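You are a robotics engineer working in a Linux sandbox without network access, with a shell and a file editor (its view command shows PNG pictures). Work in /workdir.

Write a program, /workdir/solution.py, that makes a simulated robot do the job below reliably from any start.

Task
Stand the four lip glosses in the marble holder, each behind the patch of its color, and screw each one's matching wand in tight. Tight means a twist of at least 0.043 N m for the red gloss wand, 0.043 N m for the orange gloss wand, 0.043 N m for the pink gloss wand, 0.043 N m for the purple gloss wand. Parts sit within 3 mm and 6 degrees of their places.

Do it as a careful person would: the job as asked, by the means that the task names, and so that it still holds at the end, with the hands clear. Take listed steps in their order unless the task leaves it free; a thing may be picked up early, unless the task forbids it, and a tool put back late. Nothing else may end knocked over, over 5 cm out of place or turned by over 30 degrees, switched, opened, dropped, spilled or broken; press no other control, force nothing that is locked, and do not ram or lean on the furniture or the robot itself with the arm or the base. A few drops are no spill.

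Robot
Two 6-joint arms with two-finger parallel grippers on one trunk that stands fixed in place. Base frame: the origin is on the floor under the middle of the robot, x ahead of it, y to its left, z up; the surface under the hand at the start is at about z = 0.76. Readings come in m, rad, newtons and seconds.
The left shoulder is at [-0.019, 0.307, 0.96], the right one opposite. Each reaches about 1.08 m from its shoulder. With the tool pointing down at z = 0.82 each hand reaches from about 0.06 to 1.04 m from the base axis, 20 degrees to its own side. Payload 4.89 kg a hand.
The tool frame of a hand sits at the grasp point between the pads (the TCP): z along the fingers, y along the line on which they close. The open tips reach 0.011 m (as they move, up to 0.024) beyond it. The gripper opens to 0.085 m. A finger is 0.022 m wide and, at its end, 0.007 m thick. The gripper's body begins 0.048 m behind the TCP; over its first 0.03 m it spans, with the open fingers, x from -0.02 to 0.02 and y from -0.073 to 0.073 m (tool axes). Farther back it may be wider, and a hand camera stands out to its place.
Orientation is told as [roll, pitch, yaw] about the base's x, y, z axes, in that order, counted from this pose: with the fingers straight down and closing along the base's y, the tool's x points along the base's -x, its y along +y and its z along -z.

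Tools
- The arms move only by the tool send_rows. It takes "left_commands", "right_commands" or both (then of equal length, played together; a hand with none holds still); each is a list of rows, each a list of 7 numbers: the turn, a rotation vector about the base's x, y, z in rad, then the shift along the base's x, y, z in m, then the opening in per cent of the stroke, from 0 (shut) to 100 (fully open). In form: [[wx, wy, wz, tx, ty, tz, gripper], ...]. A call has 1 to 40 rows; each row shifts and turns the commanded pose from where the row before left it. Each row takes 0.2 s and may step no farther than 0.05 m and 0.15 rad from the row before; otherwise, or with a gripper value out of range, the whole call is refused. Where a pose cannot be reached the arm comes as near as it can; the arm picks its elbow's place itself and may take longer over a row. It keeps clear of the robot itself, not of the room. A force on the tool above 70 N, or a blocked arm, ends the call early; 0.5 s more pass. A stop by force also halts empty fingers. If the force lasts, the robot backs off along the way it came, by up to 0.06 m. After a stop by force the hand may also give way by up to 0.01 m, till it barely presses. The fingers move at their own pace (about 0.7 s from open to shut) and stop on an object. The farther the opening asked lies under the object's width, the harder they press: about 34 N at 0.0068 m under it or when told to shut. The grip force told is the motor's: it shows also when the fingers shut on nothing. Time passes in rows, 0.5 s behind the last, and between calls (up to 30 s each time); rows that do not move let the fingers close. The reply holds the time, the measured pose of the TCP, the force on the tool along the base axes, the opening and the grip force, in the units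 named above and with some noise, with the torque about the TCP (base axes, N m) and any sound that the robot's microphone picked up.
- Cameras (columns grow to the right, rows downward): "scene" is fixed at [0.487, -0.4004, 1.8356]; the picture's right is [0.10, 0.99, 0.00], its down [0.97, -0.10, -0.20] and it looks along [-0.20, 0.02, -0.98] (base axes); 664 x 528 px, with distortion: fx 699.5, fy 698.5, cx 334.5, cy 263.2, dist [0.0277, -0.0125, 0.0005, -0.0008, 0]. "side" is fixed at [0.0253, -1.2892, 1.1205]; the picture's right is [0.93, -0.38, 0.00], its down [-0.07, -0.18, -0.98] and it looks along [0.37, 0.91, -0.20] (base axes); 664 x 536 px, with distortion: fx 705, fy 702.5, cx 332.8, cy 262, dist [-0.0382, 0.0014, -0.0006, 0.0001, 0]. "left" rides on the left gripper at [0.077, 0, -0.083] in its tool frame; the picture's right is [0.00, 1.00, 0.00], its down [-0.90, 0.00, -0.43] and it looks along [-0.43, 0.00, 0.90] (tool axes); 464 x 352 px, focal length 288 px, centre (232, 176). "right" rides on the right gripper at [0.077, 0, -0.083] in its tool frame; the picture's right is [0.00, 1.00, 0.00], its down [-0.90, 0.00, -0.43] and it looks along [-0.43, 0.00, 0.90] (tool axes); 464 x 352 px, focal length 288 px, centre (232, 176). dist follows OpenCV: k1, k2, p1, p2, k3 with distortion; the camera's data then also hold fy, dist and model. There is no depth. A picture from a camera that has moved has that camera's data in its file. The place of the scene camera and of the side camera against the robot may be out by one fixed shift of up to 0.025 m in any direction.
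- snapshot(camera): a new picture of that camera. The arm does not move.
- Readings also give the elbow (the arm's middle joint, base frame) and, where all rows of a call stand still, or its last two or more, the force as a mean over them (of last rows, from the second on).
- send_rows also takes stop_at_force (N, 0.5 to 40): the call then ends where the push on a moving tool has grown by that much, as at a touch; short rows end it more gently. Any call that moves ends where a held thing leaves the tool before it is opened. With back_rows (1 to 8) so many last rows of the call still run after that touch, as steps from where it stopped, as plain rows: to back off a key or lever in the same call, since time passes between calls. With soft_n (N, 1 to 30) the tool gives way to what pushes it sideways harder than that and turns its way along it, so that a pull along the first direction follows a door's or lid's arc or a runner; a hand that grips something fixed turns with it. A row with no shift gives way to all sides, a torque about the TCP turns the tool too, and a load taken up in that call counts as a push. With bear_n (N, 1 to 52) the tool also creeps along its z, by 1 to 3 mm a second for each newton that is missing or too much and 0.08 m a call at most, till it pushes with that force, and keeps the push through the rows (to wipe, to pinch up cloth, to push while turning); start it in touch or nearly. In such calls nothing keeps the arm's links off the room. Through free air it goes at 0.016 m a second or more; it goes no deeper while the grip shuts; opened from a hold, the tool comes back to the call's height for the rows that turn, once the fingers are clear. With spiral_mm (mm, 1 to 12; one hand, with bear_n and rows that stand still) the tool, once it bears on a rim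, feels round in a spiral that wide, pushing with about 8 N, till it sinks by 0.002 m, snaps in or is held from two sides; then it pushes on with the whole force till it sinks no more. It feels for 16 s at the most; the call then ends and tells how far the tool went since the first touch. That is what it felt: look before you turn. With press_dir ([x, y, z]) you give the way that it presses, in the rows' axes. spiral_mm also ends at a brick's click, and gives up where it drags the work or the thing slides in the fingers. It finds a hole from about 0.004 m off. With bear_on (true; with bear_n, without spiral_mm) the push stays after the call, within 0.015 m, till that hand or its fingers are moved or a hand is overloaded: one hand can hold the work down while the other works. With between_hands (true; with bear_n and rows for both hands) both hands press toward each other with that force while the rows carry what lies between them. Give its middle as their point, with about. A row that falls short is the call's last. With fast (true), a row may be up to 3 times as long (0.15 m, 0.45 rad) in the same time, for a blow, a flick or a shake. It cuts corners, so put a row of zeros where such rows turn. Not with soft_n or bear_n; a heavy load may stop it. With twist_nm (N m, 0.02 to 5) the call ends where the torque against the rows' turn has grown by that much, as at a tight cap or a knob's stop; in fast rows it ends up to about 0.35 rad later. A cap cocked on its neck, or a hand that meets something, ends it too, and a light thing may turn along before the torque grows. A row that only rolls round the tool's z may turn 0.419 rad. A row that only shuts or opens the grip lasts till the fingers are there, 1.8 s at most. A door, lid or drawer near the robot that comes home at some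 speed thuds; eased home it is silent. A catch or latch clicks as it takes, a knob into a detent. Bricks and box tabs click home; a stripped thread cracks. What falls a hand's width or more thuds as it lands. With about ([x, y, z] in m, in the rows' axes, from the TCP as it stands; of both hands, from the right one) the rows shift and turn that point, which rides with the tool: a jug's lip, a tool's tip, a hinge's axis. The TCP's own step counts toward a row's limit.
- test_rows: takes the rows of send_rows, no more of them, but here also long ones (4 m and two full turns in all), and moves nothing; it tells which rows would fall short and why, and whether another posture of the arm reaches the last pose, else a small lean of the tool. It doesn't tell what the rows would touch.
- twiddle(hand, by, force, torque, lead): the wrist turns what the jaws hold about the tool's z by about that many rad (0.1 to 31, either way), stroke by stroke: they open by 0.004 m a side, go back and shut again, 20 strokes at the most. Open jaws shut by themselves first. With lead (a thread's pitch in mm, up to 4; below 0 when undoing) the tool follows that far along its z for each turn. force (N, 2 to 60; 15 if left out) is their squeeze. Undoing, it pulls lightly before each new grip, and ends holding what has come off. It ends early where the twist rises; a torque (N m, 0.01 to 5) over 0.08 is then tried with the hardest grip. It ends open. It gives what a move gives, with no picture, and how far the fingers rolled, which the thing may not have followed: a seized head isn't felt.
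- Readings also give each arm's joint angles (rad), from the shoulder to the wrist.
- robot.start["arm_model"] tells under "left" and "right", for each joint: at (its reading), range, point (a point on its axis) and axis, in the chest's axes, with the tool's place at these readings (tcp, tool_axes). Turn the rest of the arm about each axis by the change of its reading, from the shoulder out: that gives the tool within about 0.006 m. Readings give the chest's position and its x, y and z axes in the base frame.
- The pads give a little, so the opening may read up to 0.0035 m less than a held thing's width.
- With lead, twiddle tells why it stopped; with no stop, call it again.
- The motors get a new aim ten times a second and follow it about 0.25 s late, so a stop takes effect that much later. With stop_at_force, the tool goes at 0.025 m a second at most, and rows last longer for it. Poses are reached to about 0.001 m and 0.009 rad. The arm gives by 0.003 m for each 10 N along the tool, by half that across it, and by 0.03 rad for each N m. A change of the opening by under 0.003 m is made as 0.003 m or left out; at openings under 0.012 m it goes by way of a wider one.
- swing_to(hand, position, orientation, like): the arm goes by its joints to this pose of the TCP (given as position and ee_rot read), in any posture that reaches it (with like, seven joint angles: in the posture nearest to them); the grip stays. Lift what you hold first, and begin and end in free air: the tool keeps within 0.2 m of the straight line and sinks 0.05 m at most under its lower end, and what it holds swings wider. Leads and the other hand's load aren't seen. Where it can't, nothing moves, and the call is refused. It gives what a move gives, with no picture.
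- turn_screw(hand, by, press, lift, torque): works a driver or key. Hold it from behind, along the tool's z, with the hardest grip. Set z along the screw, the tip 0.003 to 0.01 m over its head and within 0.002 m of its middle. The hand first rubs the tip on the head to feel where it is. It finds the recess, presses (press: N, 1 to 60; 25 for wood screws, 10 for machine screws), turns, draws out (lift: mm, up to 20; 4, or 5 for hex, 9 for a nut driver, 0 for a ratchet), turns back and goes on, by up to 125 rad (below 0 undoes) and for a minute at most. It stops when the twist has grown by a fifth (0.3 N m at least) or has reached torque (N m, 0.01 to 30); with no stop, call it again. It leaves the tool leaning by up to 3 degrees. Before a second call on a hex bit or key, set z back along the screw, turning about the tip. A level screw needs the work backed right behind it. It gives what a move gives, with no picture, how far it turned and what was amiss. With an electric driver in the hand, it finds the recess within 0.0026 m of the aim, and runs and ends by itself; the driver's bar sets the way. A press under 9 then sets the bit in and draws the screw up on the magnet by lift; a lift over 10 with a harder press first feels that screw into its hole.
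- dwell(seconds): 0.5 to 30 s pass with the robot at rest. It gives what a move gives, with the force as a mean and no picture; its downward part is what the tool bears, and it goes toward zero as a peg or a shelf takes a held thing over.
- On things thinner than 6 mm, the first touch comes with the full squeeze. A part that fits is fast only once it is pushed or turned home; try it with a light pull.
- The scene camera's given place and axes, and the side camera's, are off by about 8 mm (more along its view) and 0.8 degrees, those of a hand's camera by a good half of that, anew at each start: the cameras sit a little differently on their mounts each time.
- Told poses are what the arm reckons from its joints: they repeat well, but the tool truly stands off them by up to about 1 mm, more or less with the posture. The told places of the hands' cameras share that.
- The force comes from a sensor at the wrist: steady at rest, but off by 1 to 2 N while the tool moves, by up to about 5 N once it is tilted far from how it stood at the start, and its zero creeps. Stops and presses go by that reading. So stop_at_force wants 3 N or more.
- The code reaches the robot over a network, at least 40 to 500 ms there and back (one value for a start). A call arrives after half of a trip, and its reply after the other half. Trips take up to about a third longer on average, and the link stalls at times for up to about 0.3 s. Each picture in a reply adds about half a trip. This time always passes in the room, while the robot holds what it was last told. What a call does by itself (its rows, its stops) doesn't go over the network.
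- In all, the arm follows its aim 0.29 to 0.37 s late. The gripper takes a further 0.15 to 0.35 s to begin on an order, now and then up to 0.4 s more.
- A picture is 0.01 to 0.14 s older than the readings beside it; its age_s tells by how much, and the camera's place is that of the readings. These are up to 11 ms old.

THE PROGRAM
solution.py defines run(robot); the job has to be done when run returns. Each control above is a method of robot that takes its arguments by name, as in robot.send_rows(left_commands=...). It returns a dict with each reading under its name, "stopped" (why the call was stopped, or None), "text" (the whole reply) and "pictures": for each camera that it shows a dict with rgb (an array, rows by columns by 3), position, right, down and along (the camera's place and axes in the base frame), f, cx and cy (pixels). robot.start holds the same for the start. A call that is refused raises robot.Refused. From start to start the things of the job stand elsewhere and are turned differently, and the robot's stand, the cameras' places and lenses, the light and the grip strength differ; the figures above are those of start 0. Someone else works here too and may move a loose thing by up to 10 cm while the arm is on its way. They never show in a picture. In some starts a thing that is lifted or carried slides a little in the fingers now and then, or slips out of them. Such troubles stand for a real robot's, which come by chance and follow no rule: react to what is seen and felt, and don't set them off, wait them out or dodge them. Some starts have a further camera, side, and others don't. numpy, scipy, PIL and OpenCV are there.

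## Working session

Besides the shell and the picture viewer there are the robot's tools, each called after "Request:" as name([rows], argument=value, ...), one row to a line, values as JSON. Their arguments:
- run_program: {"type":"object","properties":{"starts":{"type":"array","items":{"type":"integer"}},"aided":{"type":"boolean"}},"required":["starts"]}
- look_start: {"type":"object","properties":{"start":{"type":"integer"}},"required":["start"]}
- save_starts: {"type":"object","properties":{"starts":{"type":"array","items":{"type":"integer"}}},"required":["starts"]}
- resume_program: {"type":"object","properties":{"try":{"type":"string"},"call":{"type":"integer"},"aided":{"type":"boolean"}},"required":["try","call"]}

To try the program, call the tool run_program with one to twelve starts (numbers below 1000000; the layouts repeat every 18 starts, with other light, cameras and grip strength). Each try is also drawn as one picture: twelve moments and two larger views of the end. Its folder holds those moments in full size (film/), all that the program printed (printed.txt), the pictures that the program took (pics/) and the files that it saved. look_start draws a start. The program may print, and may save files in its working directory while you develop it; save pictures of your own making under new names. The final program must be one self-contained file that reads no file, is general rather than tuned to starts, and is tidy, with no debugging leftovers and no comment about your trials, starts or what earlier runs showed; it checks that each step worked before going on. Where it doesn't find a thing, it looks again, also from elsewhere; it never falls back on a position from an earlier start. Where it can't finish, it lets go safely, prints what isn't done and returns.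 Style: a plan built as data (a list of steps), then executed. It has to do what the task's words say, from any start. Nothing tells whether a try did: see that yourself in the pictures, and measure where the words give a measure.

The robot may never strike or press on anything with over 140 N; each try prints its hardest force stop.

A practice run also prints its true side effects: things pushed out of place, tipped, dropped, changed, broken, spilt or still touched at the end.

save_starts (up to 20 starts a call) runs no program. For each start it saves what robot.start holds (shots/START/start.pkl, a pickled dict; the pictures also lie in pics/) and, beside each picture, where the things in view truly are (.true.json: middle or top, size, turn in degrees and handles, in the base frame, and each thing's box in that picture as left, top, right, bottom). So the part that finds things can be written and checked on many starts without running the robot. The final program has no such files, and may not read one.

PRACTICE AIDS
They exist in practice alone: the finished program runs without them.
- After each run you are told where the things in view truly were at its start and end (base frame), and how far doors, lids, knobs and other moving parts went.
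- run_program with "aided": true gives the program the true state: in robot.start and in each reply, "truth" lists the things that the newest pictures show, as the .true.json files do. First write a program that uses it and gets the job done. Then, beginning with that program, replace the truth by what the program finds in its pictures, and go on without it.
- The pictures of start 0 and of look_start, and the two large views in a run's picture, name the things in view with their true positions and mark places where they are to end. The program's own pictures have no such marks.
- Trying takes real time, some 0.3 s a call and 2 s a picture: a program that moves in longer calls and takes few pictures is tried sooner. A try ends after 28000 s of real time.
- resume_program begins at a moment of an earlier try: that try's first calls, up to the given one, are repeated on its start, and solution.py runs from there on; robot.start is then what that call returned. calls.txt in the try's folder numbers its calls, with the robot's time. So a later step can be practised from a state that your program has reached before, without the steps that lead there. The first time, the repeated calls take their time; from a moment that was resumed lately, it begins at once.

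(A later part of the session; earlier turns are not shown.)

Request:
run_program(starts=[36006,36007,36008,36009,36016,36017,36018,36021,36022,36028,36029,36030])

```text
start 36006: the program ran to its end; ended at 574 s after 247 calls; force stops 0; side effects: none; picture: runs/030_start36006/film.png
truly, at the start (base frame, m): red lip gloss middle [0.505, -0.285, 0.794], turned -108.0 degrees; orange lip gloss middle [0.413, -0.394, 0.794], turned -70.0 degrees; pink lip gloss middle [0.622, -0.35, 0.794], turned 36.0 degrees; purple lip gloss middle [0.392, -0.319, 0.794], turned 72.0 degrees; red gloss wand middle [0.544, -0.644, 0.808], turned -97.0 degrees; orange gloss wand middle [0.461, -0.635, 0.808], turned -97.0 degrees; pink gloss wand middle [0.586, -0.649, 0.808], turned -97.0 degrees; purple gloss wand middle [0.502, -0.639, 0.808], turned -97.0 degrees; wand block middle [0.523, -0.642, 0.786], turned -97.0 degrees; marble holder middle [0.54, -0.49, 0.778], turned -90.0 degrees; face cloth middle [0.792, -0.052, 0.763], its own corners [[0.649, 0.075, 0.764], [0.663, -0.185, 0.763], [0.926, -0.173, 0.763], [0.911, 0.086, 0.765]], 100% lying open; bangle middle [0.76, -0.53, 0.765], turned -90.0 degrees
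truly, at the end (base frame, m): red lip gloss middle [0.554, -0.421, 0.805], turned -90.0 degrees; orange lip gloss middle [0.554, -0.467, 0.805], turned -90.0 degrees; pink lip gloss middle [0.554, -0.513, 0.805], turned 0.0 degrees; purple lip gloss middle [0.554, -0.559, 0.805], turned 90.0 degrees; red gloss wand middle [0.554, -0.421, 0.826], turned -96.0 degrees; orange gloss wand middle [0.554, -0.467, 0.826], turned -96.0 degrees; pink gloss wand middle [0.554, -0.513, 0.826], turned -96.0 degrees; purple gloss wand middle [0.554, -0.559, 0.826], turned -95.0 degrees; wand block middle [0.523, -0.642, 0.786], turned -97.0 degrees
truly, parts that move: silver hair clip arm turns from 0 (shut) to 24 (open) degrees: -0 at the start, -0 to -0 on the way, -0 at the end; gold hair clip arm turns from 0 (shut) to 24 (open) degrees: -0 at the start, -0 to -0 on the way, -0 at the end; mirror light knob turns from 0 (shut) to 120 (open) degrees: 0 at the start, 0 to 0 on the way, 0 at the end; mirror head turns from 0 (shut) to 180 (open) degrees: 0 at the start, 0 to 0 on the way, 0 at the end
The red gloss wand held a twist of 0.140 N m; 0.043 N m is asked.
The orange gloss wand held a twist of 0.150 N m; 0.043 N m is asked.
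The pink gloss wand held a twist of 0.150 N m; 0.043 N m is asked.
The purple gloss wand held a twist of 0.150 N m; 0.043 N m is asked.
All steps are done.

start 36007: the program ran to its end; ended at 712 s after 240 calls; force stops 0; side effects: none; picture: runs/030_start36007/film.png
truly, at the start (base frame, m): red lip gloss middle [0.491, -0.335, 0.794], turned -104.0 degrees; orange lip gloss middle [0.409, -0.253, 0.794], turned 152.0 degrees; pink lip gloss middle [0.513, -0.273, 0.794], turned 73.0 degrees; purple lip gloss middle [0.332, -0.451, 0.794], turned -107.0 degrees; red gloss wand middle [0.458, -0.728, 0.808], turned -96.0 degrees; orange gloss wand middle [0.374, -0.72, 0.808], turned -96.0 degrees; pink gloss wand middle [0.499, -0.732, 0.808], turned -96.0 degrees; purple gloss wand middle [0.416, -0.724, 0.808], turned -96.0 degrees; marble holder middle [0.49, -0.49, 0.778], turned -90.0 degrees; wand block middle [0.437, -0.726, 0.786], turned -96.0 degrees; bangle middle [0.71, -0.53, 0.765], turned -90.0 degrees; face cloth middle [0.742, -0.052, 0.763], its own corners [[0.599, 0.075, 0.764], [0.613, -0.184, 0.763], [0.876, -0.173, 0.763], [0.861, 0.086, 0.765]], 100% lying open
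truly, at the end (base frame, m): red lip gloss middle [0.503, -0.421, 0.805], turned -90.0 degrees; orange lip gloss middle [0.504, -0.467, 0.804], turned 179.0 degrees; pink lip gloss middle [0.504, -0.513, 0.805], turned 90.0 degrees; purple lip gloss middle [0.504, -0.559, 0.805], turned -90.0 degrees; red gloss wand middle [0.503, -0.421, 0.826], turned -95.0 degrees; orange gloss wand middle [0.504, -0.467, 0.826], turned -96.0 degrees; pink gloss wand middle [0.504, -0.513, 0.826], turned -96.0 degrees; purple gloss wand middle [0.504, -0.559, 0.826], turned -97.0 degrees; wand block middle [0.437, -0.726, 0.786], turned -96.0 degrees
truly, parts that move: silver hair clip arm turns from 0 (shut) to 24 (open) degrees: -0 at the start, -0 to -0 on the way, -0 at the end; gold hair clip arm turns from 0 (shut) to 24 (open) degrees: -0 at the start, -0 to -0 on the way, -0 at the end; mirror light knob turns from 0 (shut) to 120 (open) degrees: 0 at the start, 0 to 0 on the way, 0 at the end; mirror head turns from 0 (shut) to 180 (open) degrees: 0 at the start, 0 to 0 on the way, 0 at the end; palette lid turns from 0 (shut) to 135 (open) degrees: -0 at the start, -0 to -0 on the way, -0 at the end
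The red gloss wand held a twist of 0.180 N m; 0.043 N m is asked.
The orange gloss wand held a twist of 0.190 N m; 0.043 N m is asked.
The pink gloss wand held a twist of 0.200 N m; 0.043 N m is asked.
The purple gloss wand held a twist of 0.260 N m; 0.043 N m is asked.
All steps are done.

start 36008: the program ran to its end; ended at 622 s after 240 calls; force stops 0; side effects: none; picture: runs/030_start36008/film.png
truly, at the start (base frame, m): red lip gloss middle [0.514, -0.307, 0.794], turned -80.0 degrees; orange lip gloss middle [0.448, -0.379, 0.794], turned 26.0 degrees; pink lip gloss middle [0.623, -0.408, 0.794], turned 34.0 degrees; purple lip gloss middle [0.584, -0.28, 0.794], turned -75.0 degrees; red gloss wand middle [0.564, -0.684, 0.808], turned -93.0 degrees; orange gloss wand middle [0.48, -0.679, 0.808], turned -93.0 degrees; pink gloss wand middle [0.606, -0.686, 0.808], turned -93.0 degrees; purple gloss wand middle [0.522, -0.682, 0.808], turned -93.0 degrees; face cloth middle [0.792, -0.052, 0.763], its own corners [[0.649, 0.075, 0.764], [0.663, -0.185, 0.763], [0.926, -0.173, 0.763], [0.911, 0.086, 0.765]], 100% lying open
truly, at the end (base frame, m): red lip gloss middle [0.554, -0.421, 0.805], turned -90.0 degrees; orange lip gloss middle [0.554, -0.467, 0.805], turned 0.0 degrees; pink lip gloss middle [0.554, -0.513, 0.805], turned 0.0 degrees; purple lip gloss middle [0.554, -0.559, 0.805], turned -90.0 degrees; red gloss wand middle [0.554, -0.421, 0.826], turned -93.0 degrees; orange gloss wand middle [0.554, -0.467, 0.826], turned -93.0 degrees; pink gloss wand middle [0.554, -0.513, 0.826], turned -93.0 degrees; purple gloss wand middle [0.554, -0.559, 0.826], turned -93.0 degrees; wand block middle [0.543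, -0.683, 0.786], turned -93.0 degrees
truly, parts that move: mirror light knob turns from 0 (shut) to 120 (open) degrees: 0 at the start, 0 to 0 on the way, 0 at the end; silver hair clip arm turns from 0 (shut) to 24 (open) degrees: -0 at the start, -0 to -0 on the way, -0 at the end; gold hair clip arm turns from 0 (shut) to 24 (open) degrees: -0 at the start, -0 to -0 on the way, -0 at the end
The red gloss wand held a twist of 0.130 N m; 0.043 N m is asked.
The orange gloss wand held a twist of 0.240 N m; 0.043 N m is asked.
The pink gloss wand held a twist of 0.150 N m; 0.043 N m is asked.
The purple gloss wand held a twist of 0.140 N m; 0.043 N m is asked.
All steps are done.

start 36009: the program ran to its end; ended at 661 s after 251 calls; force stops 0; side effects: none; picture: runs/030_start36009/film.png
truly, at the start (base frame, m): red lip gloss middle [0.664, 0.032, 0.794], turned -62.0 degrees; orange lip gloss middle [0.516, 0.066, 0.794], turned -56.0 degrees; pink lip gloss middle [0.595, 0.122, 0.794], turned -31.0 degrees; purple lip gloss middle [0.588, -0.065, 0.794], turned -56.0 degrees; red gloss wand middle [0.884, -0.218, 0.808], turned -72.0 degrees; orange gloss wand middle [0.804, -0.244, 0.808], turned -72.0 degrees; pink gloss wand middle [0.924, -0.205, 0.808], turned -72.0 degrees; purple gloss wand middle [0.844, -0.231, 0.808], turned -72.0 degrees; brush washing bowl middle [0.806, 0.255, 0.786], turned -45.0 degrees; face cloth middle [0.631, 0.417, 0.763], its own corners [[0.441, 0.406, 0.764], [0.635, 0.232, 0.763], [0.812, 0.426, 0.763], [0.619, 0.599, 0.765]], 100% lying open; silver hair clip arm middle [0.971, 0.243, 0.84], turned to -0.0 degrees (shut 0.0, open 24.0); hair clip middle [0.972, 0.243, 0.838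], turned -51.0 degrees; marble holder middle [0.764, -0.071, 0.778], turned -45.0 degrees; gold hair clip arm middle [0.986, 0.258, 0.84], turned to -0.0 degrees (shut 0.0, open 24.0); hair clip middle [0.986, 0.258, 0.838], turned -43.0 degrees
truly, at the end (base frame, m): red lip gloss middle [0.724, -0.012, 0.805], turned -45.0 degrees; orange lip gloss middle [0.757, -0.045, 0.805], turned -45.0 degrees; pink lip gloss middle [0.789, -0.077, 0.805], turned -45.0 degrees; purple lip gloss middle [0.822, -0.109, 0.805], turned -44.0 degrees; red gloss wand middle [0.724, -0.012, 0.826], turned -74.0 degrees; orange gloss wand middle [0.757, -0.045, 0.826], turned -71.0 degrees; pink gloss wand middle [0.789, -0.077, 0.826], turned -56.0 degrees; purple gloss wand middle [0.822, -0.109, 0.826], turned -71.0 degrees; face cloth middle [0.631, 0.417, 0.763], its own corners [[0.441, 0.406, 0.764], [0.635, 0.232, 0.763], [0.812, 0.426, 0.763], [0.619, 0.599, 0.765]], 100% lying open
truly, parts that move: silver hair clip arm turns from 0 (shut) to 24 (open) degrees: -0 at the start, -0 to -0 on the way, -0 at the end; gold hair clip arm turns from 0 (shut) to 24 (open) degrees: -0 at the start, -0 to -0 on the way, -0 at the end; mirror light knob turns from 0 (shut) to 120 (open) degrees: 0 at the start, 0 to 0 on the way, 0 at the end
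The red gloss wand held a twist of 0.140 N m; 0.043 N m is asked.
The orange gloss wand held a twist of 0.150 N m; 0.043 N m is asked.
The pink gloss wand held a twist of 0.120 N m; 0.043 N m is asked.
The purple gloss wand held a twist of 0.120 N m; 0.043 N m is asked.
All steps are done.

start 36016: the program ran to its end; ended at 670 s after 241 calls; force stops 0; side effects: none; picture: runs/030_start36016/film.png
truly, at the start (base frame, m): red lip gloss middle [0.471, -0.354, 0.794], turned -93.0 degrees; orange lip gloss middle [0.513, -0.308, 0.794], turned -121.0 degrees; pink lip gloss middle [0.476, -0.291, 0.794], turned -87.0 degrees; purple lip gloss middle [0.365, -0.367, 0.794], turned -174.0 degrees; red gloss wand middle [0.499, -0.721, 0.808], turned -71.0 degrees; orange gloss wand middle [0.42, -0.749, 0.808], turned -71.0 degrees; pink gloss wand middle [0.539, -0.708, 0.808], turned -71.0 degrees; purple gloss wand middle [0.459, -0.735, 0.808], turned -71.0 degrees; marble holder middle [0.49, -0.49, 0.778], turned -90.0 degrees; wand block middle [0.479, -0.728, 0.786], turned -71.0 degrees; bangle middle [0.71, -0.53, 0.765], turned -90.0 degrees; brush washing bowl middle [0.75, -0.29, 0.786], turned -90.0 degrees; face cloth middle [0.742, -0.051, 0.763], its own corners [[0.599, 0.075, 0.764], [0.613, -0.184, 0.763], [0.876, -0.173, 0.763], [0.861, 0.086, 0.765]], 100% lying open
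truly, at the end (base frame, m): red lip gloss middle [0.504, -0.422, 0.805], turned -90.0 degrees; orange lip gloss middle [0.504, -0.467, 0.805], turned -90.0 degrees; pink lip gloss middle [0.504, -0.513, 0.805], turned -90.0 degrees; purple lip gloss middle [0.504, -0.559, 0.805], turned 180.0 degrees; red gloss wand middle [0.504, -0.422, 0.826], turned -70.0 degrees; orange gloss wand middle [0.504, -0.467, 0.826], turned -72.0 degrees; pink gloss wand middle [0.504, -0.513, 0.826], turned -72.0 degrees; purple gloss wand middle [0.504, -0.559, 0.826], turned -71.0 degrees; wand block middle [0.479, -0.728, 0.786], turned -71.0 degrees
truly, parts that move: silver hair clip arm turns from 0 (shut) to 24 (open) degrees: -0 at the start, -0 to -0 on the way, -0 at the end; gold hair clip arm turns from 0 (shut) to 24 (open) degrees: -0 at the start, -0 to -0 on the way, -0 at the end; mirror light knob turns from 0 (shut) to 120 (open) degrees: 0 at the start, 0 to 0 on the way, 0 at the end; mirror head turns from 0 (shut) to 180 (open) degrees: 0 at the start, 0 to 0 on the way, 0 at the end; black hair clip arm turns from 0 (shut) to 24 (open) degrees: -0 at the start, -0 to -0 on the way, -0 at the end
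The red gloss wand held a twist of 0.180 N m; 0.043 N m is asked.
The orange gloss wand held a twist of 0.130 N m; 0.043 N m is asked.
The pink gloss wand held a twist of 0.120 N m; 0.043 N m is asked.
The purple gloss wand held a twist of 0.190 N m; 0.043 N m is asked.
All steps are done.

start 36017: the program ran to its end; ended at 620 s after 237 calls; force stops 0; side effects: none; picture: runs/030_start36017/film.png
truly, at the start (base frame, m): red lip gloss middle [0.652, -0.106, 0.794], turned -51.0 degrees; orange lip gloss middle [0.558, 0.104, 0.794], turned -28.0 degrees; pink lip gloss middle [0.557, 0.011, 0.794], turned -41.0 degrees; purple lip gloss middle [0.606, -0.03, 0.794], turned -60.0 degrees; red gloss wand middle [0.878, -0.224, 0.808], turned -43.0 degrees; orange gloss wand middle [0.821, -0.285, 0.808], turned -43.0 degrees; pink gloss wand middle [0.907, -0.193, 0.808], turned -43.0 degrees; purple gloss wand middle [0.85, -0.254, 0.808], turned -43.0 degrees; marble holder middle [0.764, -0.071, 0.778], turned -45.0 degrees; brush washing bowl middle [0.806, 0.255, 0.786], turned -45.0 degrees; wand block middle [0.864, -0.239, 0.786], turned -43.0 degrees
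truly, at the end (base frame, m): red lip gloss middle [0.725, -0.012, 0.805], turned -45.0 degrees; orange lip gloss middle [0.757, -0.045, 0.805], turned -45.0 degrees; pink lip gloss middle [0.79, -0.077, 0.805], turned -45.0 degrees; purple lip gloss middle [0.822, -0.11, 0.805], turned -45.0 degrees; red gloss wand middle [0.725, -0.012, 0.826], turned -42.0 degrees; orange gloss wand middle [0.757, -0.045, 0.826], turned -44.0 degrees; pink gloss wand middle [0.79, -0.077, 0.826], turned -43.0 degrees; purple gloss wand middle [0.822, -0.11, 0.826], turned -41.0 degrees; face cloth middle [0.631, 0.417, 0.763], its own corners [[0.441, 0.406, 0.764], [0.635, 0.232, 0.763], [0.812, 0.426, 0.763], [0.619, 0.599, 0.765]], 100% lying open
truly, parts that move: silver hair clip arm turns from 0 (shut) to 24 (open) degrees: -0 at the start, -0 to -0 on the way, -0 at the end; gold hair clip arm turns from 0 (shut) to 24 (open) degrees: -0 at the start, -0 to -0 on the way, -0 at the end; mirror light knob turns from 0 (shut) to 120 (open) degrees: 0 at the start, 0 to 0 on the way, 0 at the end; mirror head turns from 0 (shut) to 180 (open) degrees: 0 at the start, 0 to 0 on the way, 0 at the end
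The red gloss wand held a twist of 0.170 N m; 0.043 N m is asked.
The orange gloss wand held a twist of 0.220 N m; 0.043 N m is asked.
The pink gloss wand held a twist of 0.200 N m; 0.043 N m is asked.
The purple gloss wand held a twist of 0.200 N m; 0.043 N m is asked.
All steps are done.

start 36018: the program ran to its end; ended at 631 s after 239 calls; force stops 0; side effects: none; picture: runs/030_start36018/film.png
truly, at the start (base frame, m): red lip gloss middle [0.335, -0.418, 0.794], turned -49.0 degrees; orange lip gloss middle [0.362, -0.245, 0.794], turned -139.0 degrees; pink lip gloss middle [0.311, -0.26, 0.794], turned -93.0 degrees; purple lip gloss middle [0.4, -0.327, 0.794], turned -24.0 degrees; red gloss wand middle [0.42, -0.647, 0.808], turned -91.0 degrees; orange gloss wand middle [0.336, -0.644, 0.808], turned -91.0 degrees; pink gloss wand middle [0.462, -0.648, 0.808], turned -91.0 degrees; purple gloss wand middle [0.378, -0.645, 0.808], turned -91.0 degrees; wand block middle [0.399, -0.646, 0.786], turned -91.0 degrees; swatch card middle [0.565, -1.01, 0.76], turned -84.0 degrees; paper tissue middle [0.667, -0.917, 0.762], its own corners [[0.609, -0.852, 0.762], [0.581, -0.941, 0.76], [0.724, -0.986, 0.76], [0.752, -0.89, 0.76]], 99% lying open; face cloth middle [0.692, -0.051, 0.763], its own corners [[0.549, 0.075, 0.764], [0.563, -0.184, 0.763], [0.826, -0.173, 0.763], [0.811, 0.086, 0.765]], 100% lying open; palette lid middle [0.595, -1.115, 0.771], turned to -0.0 degrees (shut 0.0, open 135.0); eyeshadow palette middle [0.595, -1.115, 0.764], turned -35.0 degrees; mirror light knob middle [0.712, -0.821, 0.79], turned to 0.0 degrees (shut 0.0, open 120.0); mirror head middle [0.778, -0.816, 1.088], turned to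 0.0 degrees (shut 0.0, open 180.0)
truly, at the end (base frame, m): red lip gloss middle [0.454, -0.421, 0.805], turned -90.0 degrees; orange lip gloss middle [0.454, -0.467, 0.804], turned 179.0 degrees; pink lip gloss middle [0.455, -0.513, 0.805], turned -90.0 degrees; purple lip gloss middle [0.454, -0.559, 0.805], turned 0.0 degrees; red gloss wand middle [0.454, -0.421, 0.826], turned -90.0 degrees; orange gloss wand middle [0.454, -0.467, 0.826], turned -101.0 degrees; pink gloss wand middle [0.455, -0.513, 0.826], turned -90.0 degrees; purple gloss wand middle [0.454, -0.559, 0.826], turned -90.0 degrees; wand block middle [0.399, -0.646, 0.786], turned -91.0 degrees
truly, parts that move: palette lid turns from 0 (shut) to 135 (open) degrees: -0 at the start, -0 to -0 on the way, -0 at the end; mirror light knob turns from 0 (shut) to 120 (open) degrees: 0 at the start, 0 to 0 on the way, 0 at the end; mirror head turns from 0 (shut) to 180 (open) degrees: 0 at the start, 0 to 0 on the way, 0 at the end; silver hair clip arm turns from 0 (shut) to 24 (open) degrees: -0 at the start, -0 to -0 on the way, -0 at the end; gold hair clip arm turns from 0 (shut) to 24 (open) degrees: -0 at the start, -0 to -0 on the way, -0 at the end
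The red gloss wand held a twist of 0.220 N m; 0.043 N m is asked.
The orange gloss wand held a twist of 0.150 N m; 0.043 N m is asked.
The pink gloss wand held a twist of 0.150 N m; 0.043 N m is asked.
The purple gloss wand held a twist of 0.220 N m; 0.043 N m is asked.
All steps are done.

start 36021: the program ran to its end; ended at 604 s after 243 calls; force stops 0; side effects: none; picture: runs/030_start36021/film.png
truly, at the start (base frame, m): red lip gloss middle [0.685, 0.0, 0.794], turned 51.0 degrees; orange lip gloss middle [0.594, -0.153, 0.794], turned -60.0 degrees; pink lip gloss middle [0.661, 0.077, 0.794], turned 7.0 degrees; purple lip gloss middle [0.607, -0.193, 0.794], turned -56.0 degrees; red gloss wand middle [0.867, -0.336, 0.808], turned -66.0 degrees; orange gloss wand middle [0.79, -0.37, 0.808], turned -66.0 degrees; pink gloss wand middle [0.906, -0.319, 0.808], turned -66.0 degrees; purple gloss wand middle [0.829, -0.353, 0.808], turned -66.0 degrees; wand block middle [0.848, -0.344, 0.786], turned -66.0 degrees; marble holder middle [0.764, -0.141, 0.778], turned -45.0 degrees; face cloth middle [0.631, 0.347, 0.763], its own corners [[0.441, 0.335, 0.764], [0.635, 0.162, 0.763], [0.812, 0.356, 0.763], [0.619, 0.529, 0.765]], 100% lying open; brush washing bowl middle [0.806, 0.184, 0.786], turned -45.0 degrees
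truly, at the end (base frame, m): red lip gloss middle [0.725, -0.082, 0.805], turned 45.0 degrees; orange lip gloss middle [0.757, -0.115, 0.805], turned -135.0 degrees; pink lip gloss middle [0.79, -0.147, 0.804], turned 44.0 degrees; purple lip gloss middle [0.822, -0.18, 0.804], turned -45.0 degrees; red gloss wand middle [0.725, -0.082, 0.826], turned -66.0 degrees; orange gloss wand middle [0.757, -0.115, 0.826], turned -65.0 degrees; pink gloss wand middle [0.79, -0.147, 0.826], turned -68.0 degrees; purple gloss wand middle [0.822, -0.18, 0.826], turned -64.0 degrees
truly, parts that move: silver hair clip arm turns from 0 (shut) to 24 (open) degrees: -0 at the start, -0 to -0 on the way, -0 at the end; gold hair clip arm turns from 0 (shut) to 24 (open) degrees: -0 at the start, -0 to -0 on the way, -0 at the end; mirror light knob turns from 0 (shut) to 120 (open) degrees: 0 at the start, 0 to 0 on the way, 0 at the end; mirror head turns from 0 (shut) to 180 (open) degrees: 0 at the start, 0 to 0 on the way, 0 at the end
The red gloss wand held a twist of 0.150 N m; 0.043 N m is asked.
The orange gloss wand held a twist of 0.220 N m; 0.043 N m is asked.
The pink gloss wand held a twist of 0.130 N m; 0.043 N m is asked.
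The purple gloss wand held a twist of 0.120 N m; 0.043 N m is asked.
All steps are done.

start 36022: the program ran to its end; ended at 604 s after 246 calls; force stops 0; side effects: none; picture: runs/030_start36022/film.png
truly, at the start (base frame, m): red lip gloss middle [0.553, -0.305, 0.794], turned 4.0 degrees; orange lip gloss middle [0.38, -0.395, 0.794], turned -122.0 degrees; pink lip gloss middle [0.605, -0.353, 0.794], turned -79.0 degrees; purple lip gloss middle [0.485, -0.35, 0.794], turned -100.0 degrees; red gloss wand middle [0.577, -0.639, 0.808], turned -88.0 degrees; orange gloss wand middle [0.493, -0.642, 0.808], turned -88.0 degrees; pink gloss wand middle [0.619, -0.637, 0.808], turned -88.0 degrees; purple gloss wand middle [0.535, -0.64, 0.808], turned -88.0 degrees; marble holder middle [0.54, -0.49, 0.778], turned -90.0 degrees; wand block middle [0.556, -0.639, 0.786], turned -88.0 degrees
truly, at the end (base frame, m): red lip gloss middle [0.554, -0.421, 0.805], turned 0.0 degrees; orange lip gloss middle [0.554, -0.466, 0.805], turned -90.0 degrees; pink lip gloss middle [0.554, -0.513, 0.805], turned -90.0 degrees; purple lip gloss middle [0.554, -0.559, 0.805], turned -90.0 degrees; red gloss wand middle [0.554, -0.421, 0.826], turned -88.0 degrees; orange gloss wand middle [0.554, -0.466, 0.826], turned -88.0 degrees; pink gloss wand middle [0.554, -0.513, 0.826], turned -87.0 degrees; purple gloss wand middle [0.554, -0.559, 0.826], turned -87.0 degrees
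truly, parts that move: silver hair clip arm turns from 0 (shut) to 24 (open) degrees: -0 at the start, -0 to -0 on the way, -0 at the end; gold hair clip arm turns from 0 (shut) to 24 (open) degrees: -0 at the start, -0 to -0 on the way, -0 at the end; mirror light knob turns from 0 (shut) to 120 (open) degrees: 0 at the start, 0 to 0 on the way, 0 at the end
The red gloss wand held a twist of 0.210 N m; 0.043 N m is asked.
The orange gloss wand held a twist of 0.220 N m; 0.043 N m is asked.
The pink gloss wand held a twist of 0.200 N m; 0.043 N m is asked.
The purple gloss wand held a twist of 0.120 N m; 0.043 N m is asked.
All steps are done.

start 36028: the program ran to its end; ended at 726 s after 239 calls; force stops 0; side effects: none; picture: runs/030_start36028/film.png
truly, at the start (base frame, m): red lip gloss middle [0.658, -0.163, 0.794], turned -4.0 degrees; orange lip gloss middle [0.598, 0.094, 0.794], turned -53.0 degrees; pink lip gloss middle [0.627, -0.017, 0.794], turned -55.0 degrees; purple lip gloss middle [0.532, -0.113, 0.794], turned -43.0 degrees; red gloss wand middle [0.93, -0.254, 0.808], turned -53.0 degrees; orange gloss wand middle [0.863, -0.305, 0.808], turned -53.0 degrees; pink gloss wand middle [0.964, -0.229, 0.808], turned -53.0 degrees; purple gloss wand middle [0.897, -0.28, 0.808], turned -53.0 degrees; marble holder middle [0.764, -0.141, 0.778], turned -45.0 degrees; brush washing bowl middle [0.806, 0.184, 0.786], turned -45.0 degrees; wand block middle [0.913, -0.267, 0.786], turned -53.0 degrees; face cloth middle [0.631, 0.347, 0.763], its own corners [[0.441, 0.335, 0.764], [0.635, 0.162, 0.763], [0.812, 0.356, 0.763], [0.619, 0.529, 0.765]], 100% lying open
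truly, at the end (base frame, m): red lip gloss middle [0.725, -0.082, 0.805], turned 45.0 degrees; orange lip gloss middle [0.757, -0.116, 0.805], turned -45.0 degrees; pink lip gloss middle [0.79, -0.148, 0.804], turned -45.0 degrees; purple lip gloss middle [0.822, -0.18, 0.805], turned -45.0 degrees; red gloss wand middle [0.725, -0.082, 0.826], turned -55.0 degrees; orange gloss wand middle [0.757, -0.116, 0.826], turned -57.0 degrees; pink gloss wand middle [0.79, -0.148, 0.826], turned -10.0 degrees; purple gloss wand middle [0.822, -0.18, 0.826], turned -54.0 degrees
truly, parts that move: silver hair clip arm turns from 0 (shut) to 24 (open) degrees: -0 at the start, -0 to -0 on the way, -0 at the end; gold hair clip arm turns from 0 (shut) to 24 (open) degrees: -0 at the start, -0 to -0 on the way, -0 at the end; mirror light knob turns from 0 (shut) to 120 (open) degrees: 0 at the start, 0 to 0 on the way, 0 at the end
The red gloss wand held a twist of 0.160 N m; 0.043 N m is asked.
The orange gloss wand held a twist of 0.130 N m; 0.043 N m is asked.
The pink gloss wand held a twist of 0.140 N m; 0.043 N m is asked.
The purple gloss wand held a twist of 0.130 N m; 0.043 N m is asked.
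All steps are done.

start 36029: the program ran to its end; ended at 662 s after 247 calls; force stops 0; side effects: none; picture: runs/030_start36029/film.png
truly, at the start (base frame, m): red lip gloss middle [0.672, 0.192, 0.794], turned -25.0 degrees; orange lip gloss middle [0.586, 0.042, 0.794], turned -52.0 degrees; pink lip gloss middle [0.659, 0.23, 0.794], turned -144.0 degrees; purple lip gloss middle [0.592, 0.23, 0.794], turned -160.0 degrees; red gloss wand middle [0.893, -0.072, 0.808], turned -67.0 degrees; orange gloss wand middle [0.816, -0.104, 0.808], turned -67.0 degrees; pink gloss wand middle [0.932, -0.056, 0.808], turned -67.0 degrees; purple gloss wand middle [0.855, -0.088, 0.808], turned -67.0 degrees; brush washing bowl middle [0.806, 0.396, 0.786], turned -45.0 degrees; marble holder middle [0.764, 0.071, 0.778], turned -45.0 degrees; face cloth middle [0.631, 0.559, 0.763], its own corners [[0.441, 0.547, 0.764], [0.635, 0.374, 0.763], [0.812, 0.568, 0.763], [0.619, 0.741, 0.765]], 100% lying open; wand block middle [0.874, -0.08, 0.786], turned -67.0 degrees; silver hair clip arm middle [0.971, 0.385, 0.84], turned to -0.0 degrees (shut 0.0, open 24.0); hair clip middle [0.972, 0.385, 0.838], turned -51.0 degrees; bangle middle [0.948, 0.198, 0.765], turned -45.0 degrees
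truly, at the end (base frame, m): red lip gloss middle [0.725, 0.129, 0.805], turned -45.0 degrees; orange lip gloss middle [0.757, 0.097, 0.805], turned -45.0 degrees; pink lip gloss middle [0.79, 0.065, 0.805], turned -135.0 degrees; purple lip gloss middle [0.822, 0.032, 0.805], turned -134.0 degrees; red gloss wand middle [0.725, 0.129, 0.826], turned -68.0 degrees; orange gloss wand middle [0.757, 0.097, 0.826], turned -67.0 degrees; pink gloss wand middle [0.79, 0.065, 0.826], turned -51.0 degrees; purple gloss wand middle [0.822, 0.032, 0.826], turned -49.0 degrees; face cloth middle [0.631, 0.559, 0.763], its own corners [[0.441, 0.547, 0.764], [0.635, 0.374, 0.763], [0.812, 0.568, 0.763], [0.619, 0.741, 0.765]], 100% lying open
truly, parts that move: silver hair clip arm turns from 0 (shut) to 24 (open) degrees: -0 at the start, -0 to -0 on the way, -0 at the end; gold hair clip arm turns from 0 (shut) to 24 (open) degrees: -0 at the start, -0 to -0 on the way, -0 at the end; mirror light knob turns from 0 (shut) to 120 (open) degrees: 0 at the start, 0 to 0 on the way, 0 at the end
The red gloss wand held a twist of 0.210 N m; 0.043 N m is asked.
The orange gloss wand held a twist of 0.200 N m; 0.043 N m is asked.
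The pink gloss wand held a twist of 0.170 N m; 0.043 N m is asked.
The purple gloss wand held a twist of 0.120 N m; 0.043 N m is asked.
All steps are done.

start 36030: the program ran to its end; ended at 630 s after 246 calls; force stops 0; side effects: none; picture: runs/030_start36030/film.png
truly, at the start (base frame, m): red lip gloss middle [0.503, 0.094, 0.794], turned -102.0 degrees; orange lip gloss middle [0.528, 0.178, 0.794], turned 40.0 degrees; pink lip gloss middle [0.684, 0.221, 0.794], turned -86.0 degrees; purple lip gloss middle [0.541, 0.086, 0.794], turned -58.0 degrees; red gloss wand middle [0.672, -0.209, 0.808], turned -62.0 degrees; orange gloss wand middle [0.598, -0.249, 0.808], turned -62.0 degrees; pink gloss wand middle [0.709, -0.19, 0.808], turned -62.0 degrees; purple gloss wand middle [0.635, -0.229, 0.808], turned -62.0 degrees; wand block middle [0.653, -0.219, 0.786], turned -62.0 degrees; marble holder middle [0.64, -0.04, 0.778], turned -90.0 degrees
truly, at the end (base frame, m): red lip gloss middle [0.654, 0.029, 0.805], turned -90.0 degrees; orange lip gloss middle [0.654, -0.017, 0.804], turned -1.0 degrees; pink lip gloss middle [0.654, -0.063, 0.805], turned -90.0 degrees; purple lip gloss middle [0.654, -0.109, 0.805], turned -90.0 degrees; red gloss wand middle [0.654, 0.029, 0.826], turned -64.0 degrees; orange gloss wand middle [0.654, -0.017, 0.826], turned -62.0 degrees; pink gloss wand middle [0.654, -0.063, 0.826], turned -62.0 degrees; purple gloss wand middle [0.654, -0.109, 0.826], turned -60.0 degrees
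truly, parts that move: silver hair clip arm turns from 0 (shut) to 24 (open) degrees: -0 at the start, -0 to -0 on the way, -0 at the end; gold hair clip arm turns from 0 (shut) to 24 (open) degrees: -0 at the start, -0 to -0 on the way, -0 at the end; mirror light knob turns from 0 (shut) to 120 (open) degrees: 0 at the start, 0 to 0 on the way, 0 at the end
The red gloss wand held a twist of 0.250 N m; 0.043 N m is asked.
The orange gloss wand held a twist of 0.130 N m; 0.043 N m is asked.
The pink gloss wand held a twist of 0.180 N m; 0.043 N m is asked.
The purple gloss wand held a twist of 0.230 N m; 0.043 N m is asked.
All steps are done.
```

```bash
cd /workdir; md5sum solution.py runs/030_start36030/solution.py; cat runs/030_*/printed.txt | grep -v "held a twist" | sort | uniq -c; cat runs/030_*/printed.txt | grep -o "twist of [0-9.]*" | sort | sed -n '1p;$p'; echo "slips in earlier unaided tries:"; (grep -H "TROUBLE.*slipped" runs/02[4689]_*/log.txt; grep -H "slipped" runs/027_*/printed.txt) | cut -d/ -f2 | uniq -c
```

```text
67a857d4d1c64947e2dd5350b5a65c71  solution.py
67a857d4d1c64947e2dd5350b5a65c71  runs/030_start36030/solution.py
     12 All steps are done.
twist of 0.120
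twist of 0.260
slips in earlier unaided tries:
      1 026_start112
      1 026_start117
      2 026_start119
      1 029_start18000
      1 029_start18010
      1 027_start2001
      1 027_start3107
```

View /workdir/runs/030_start36030/film.png

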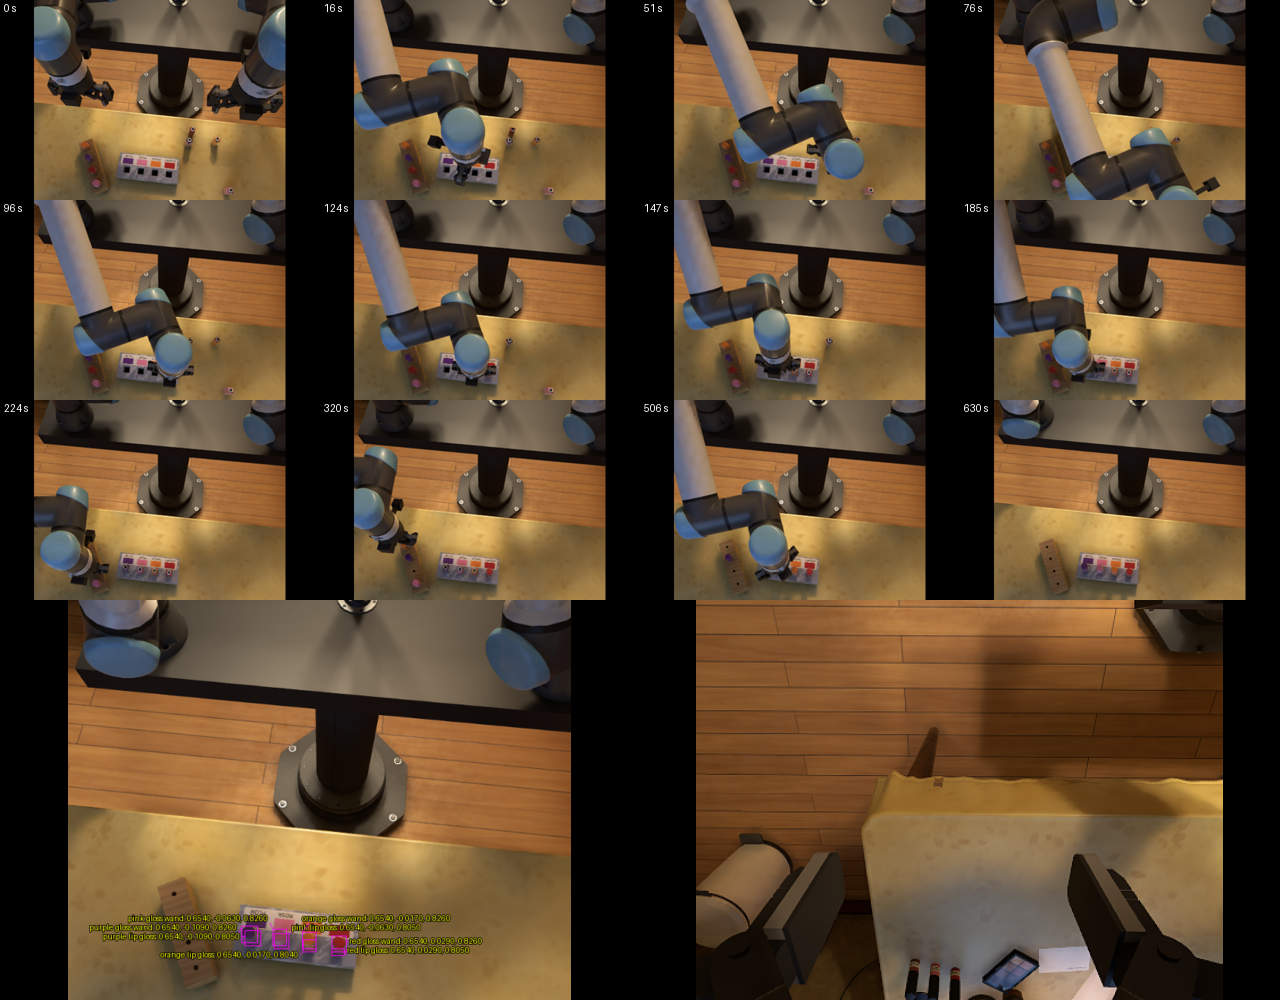

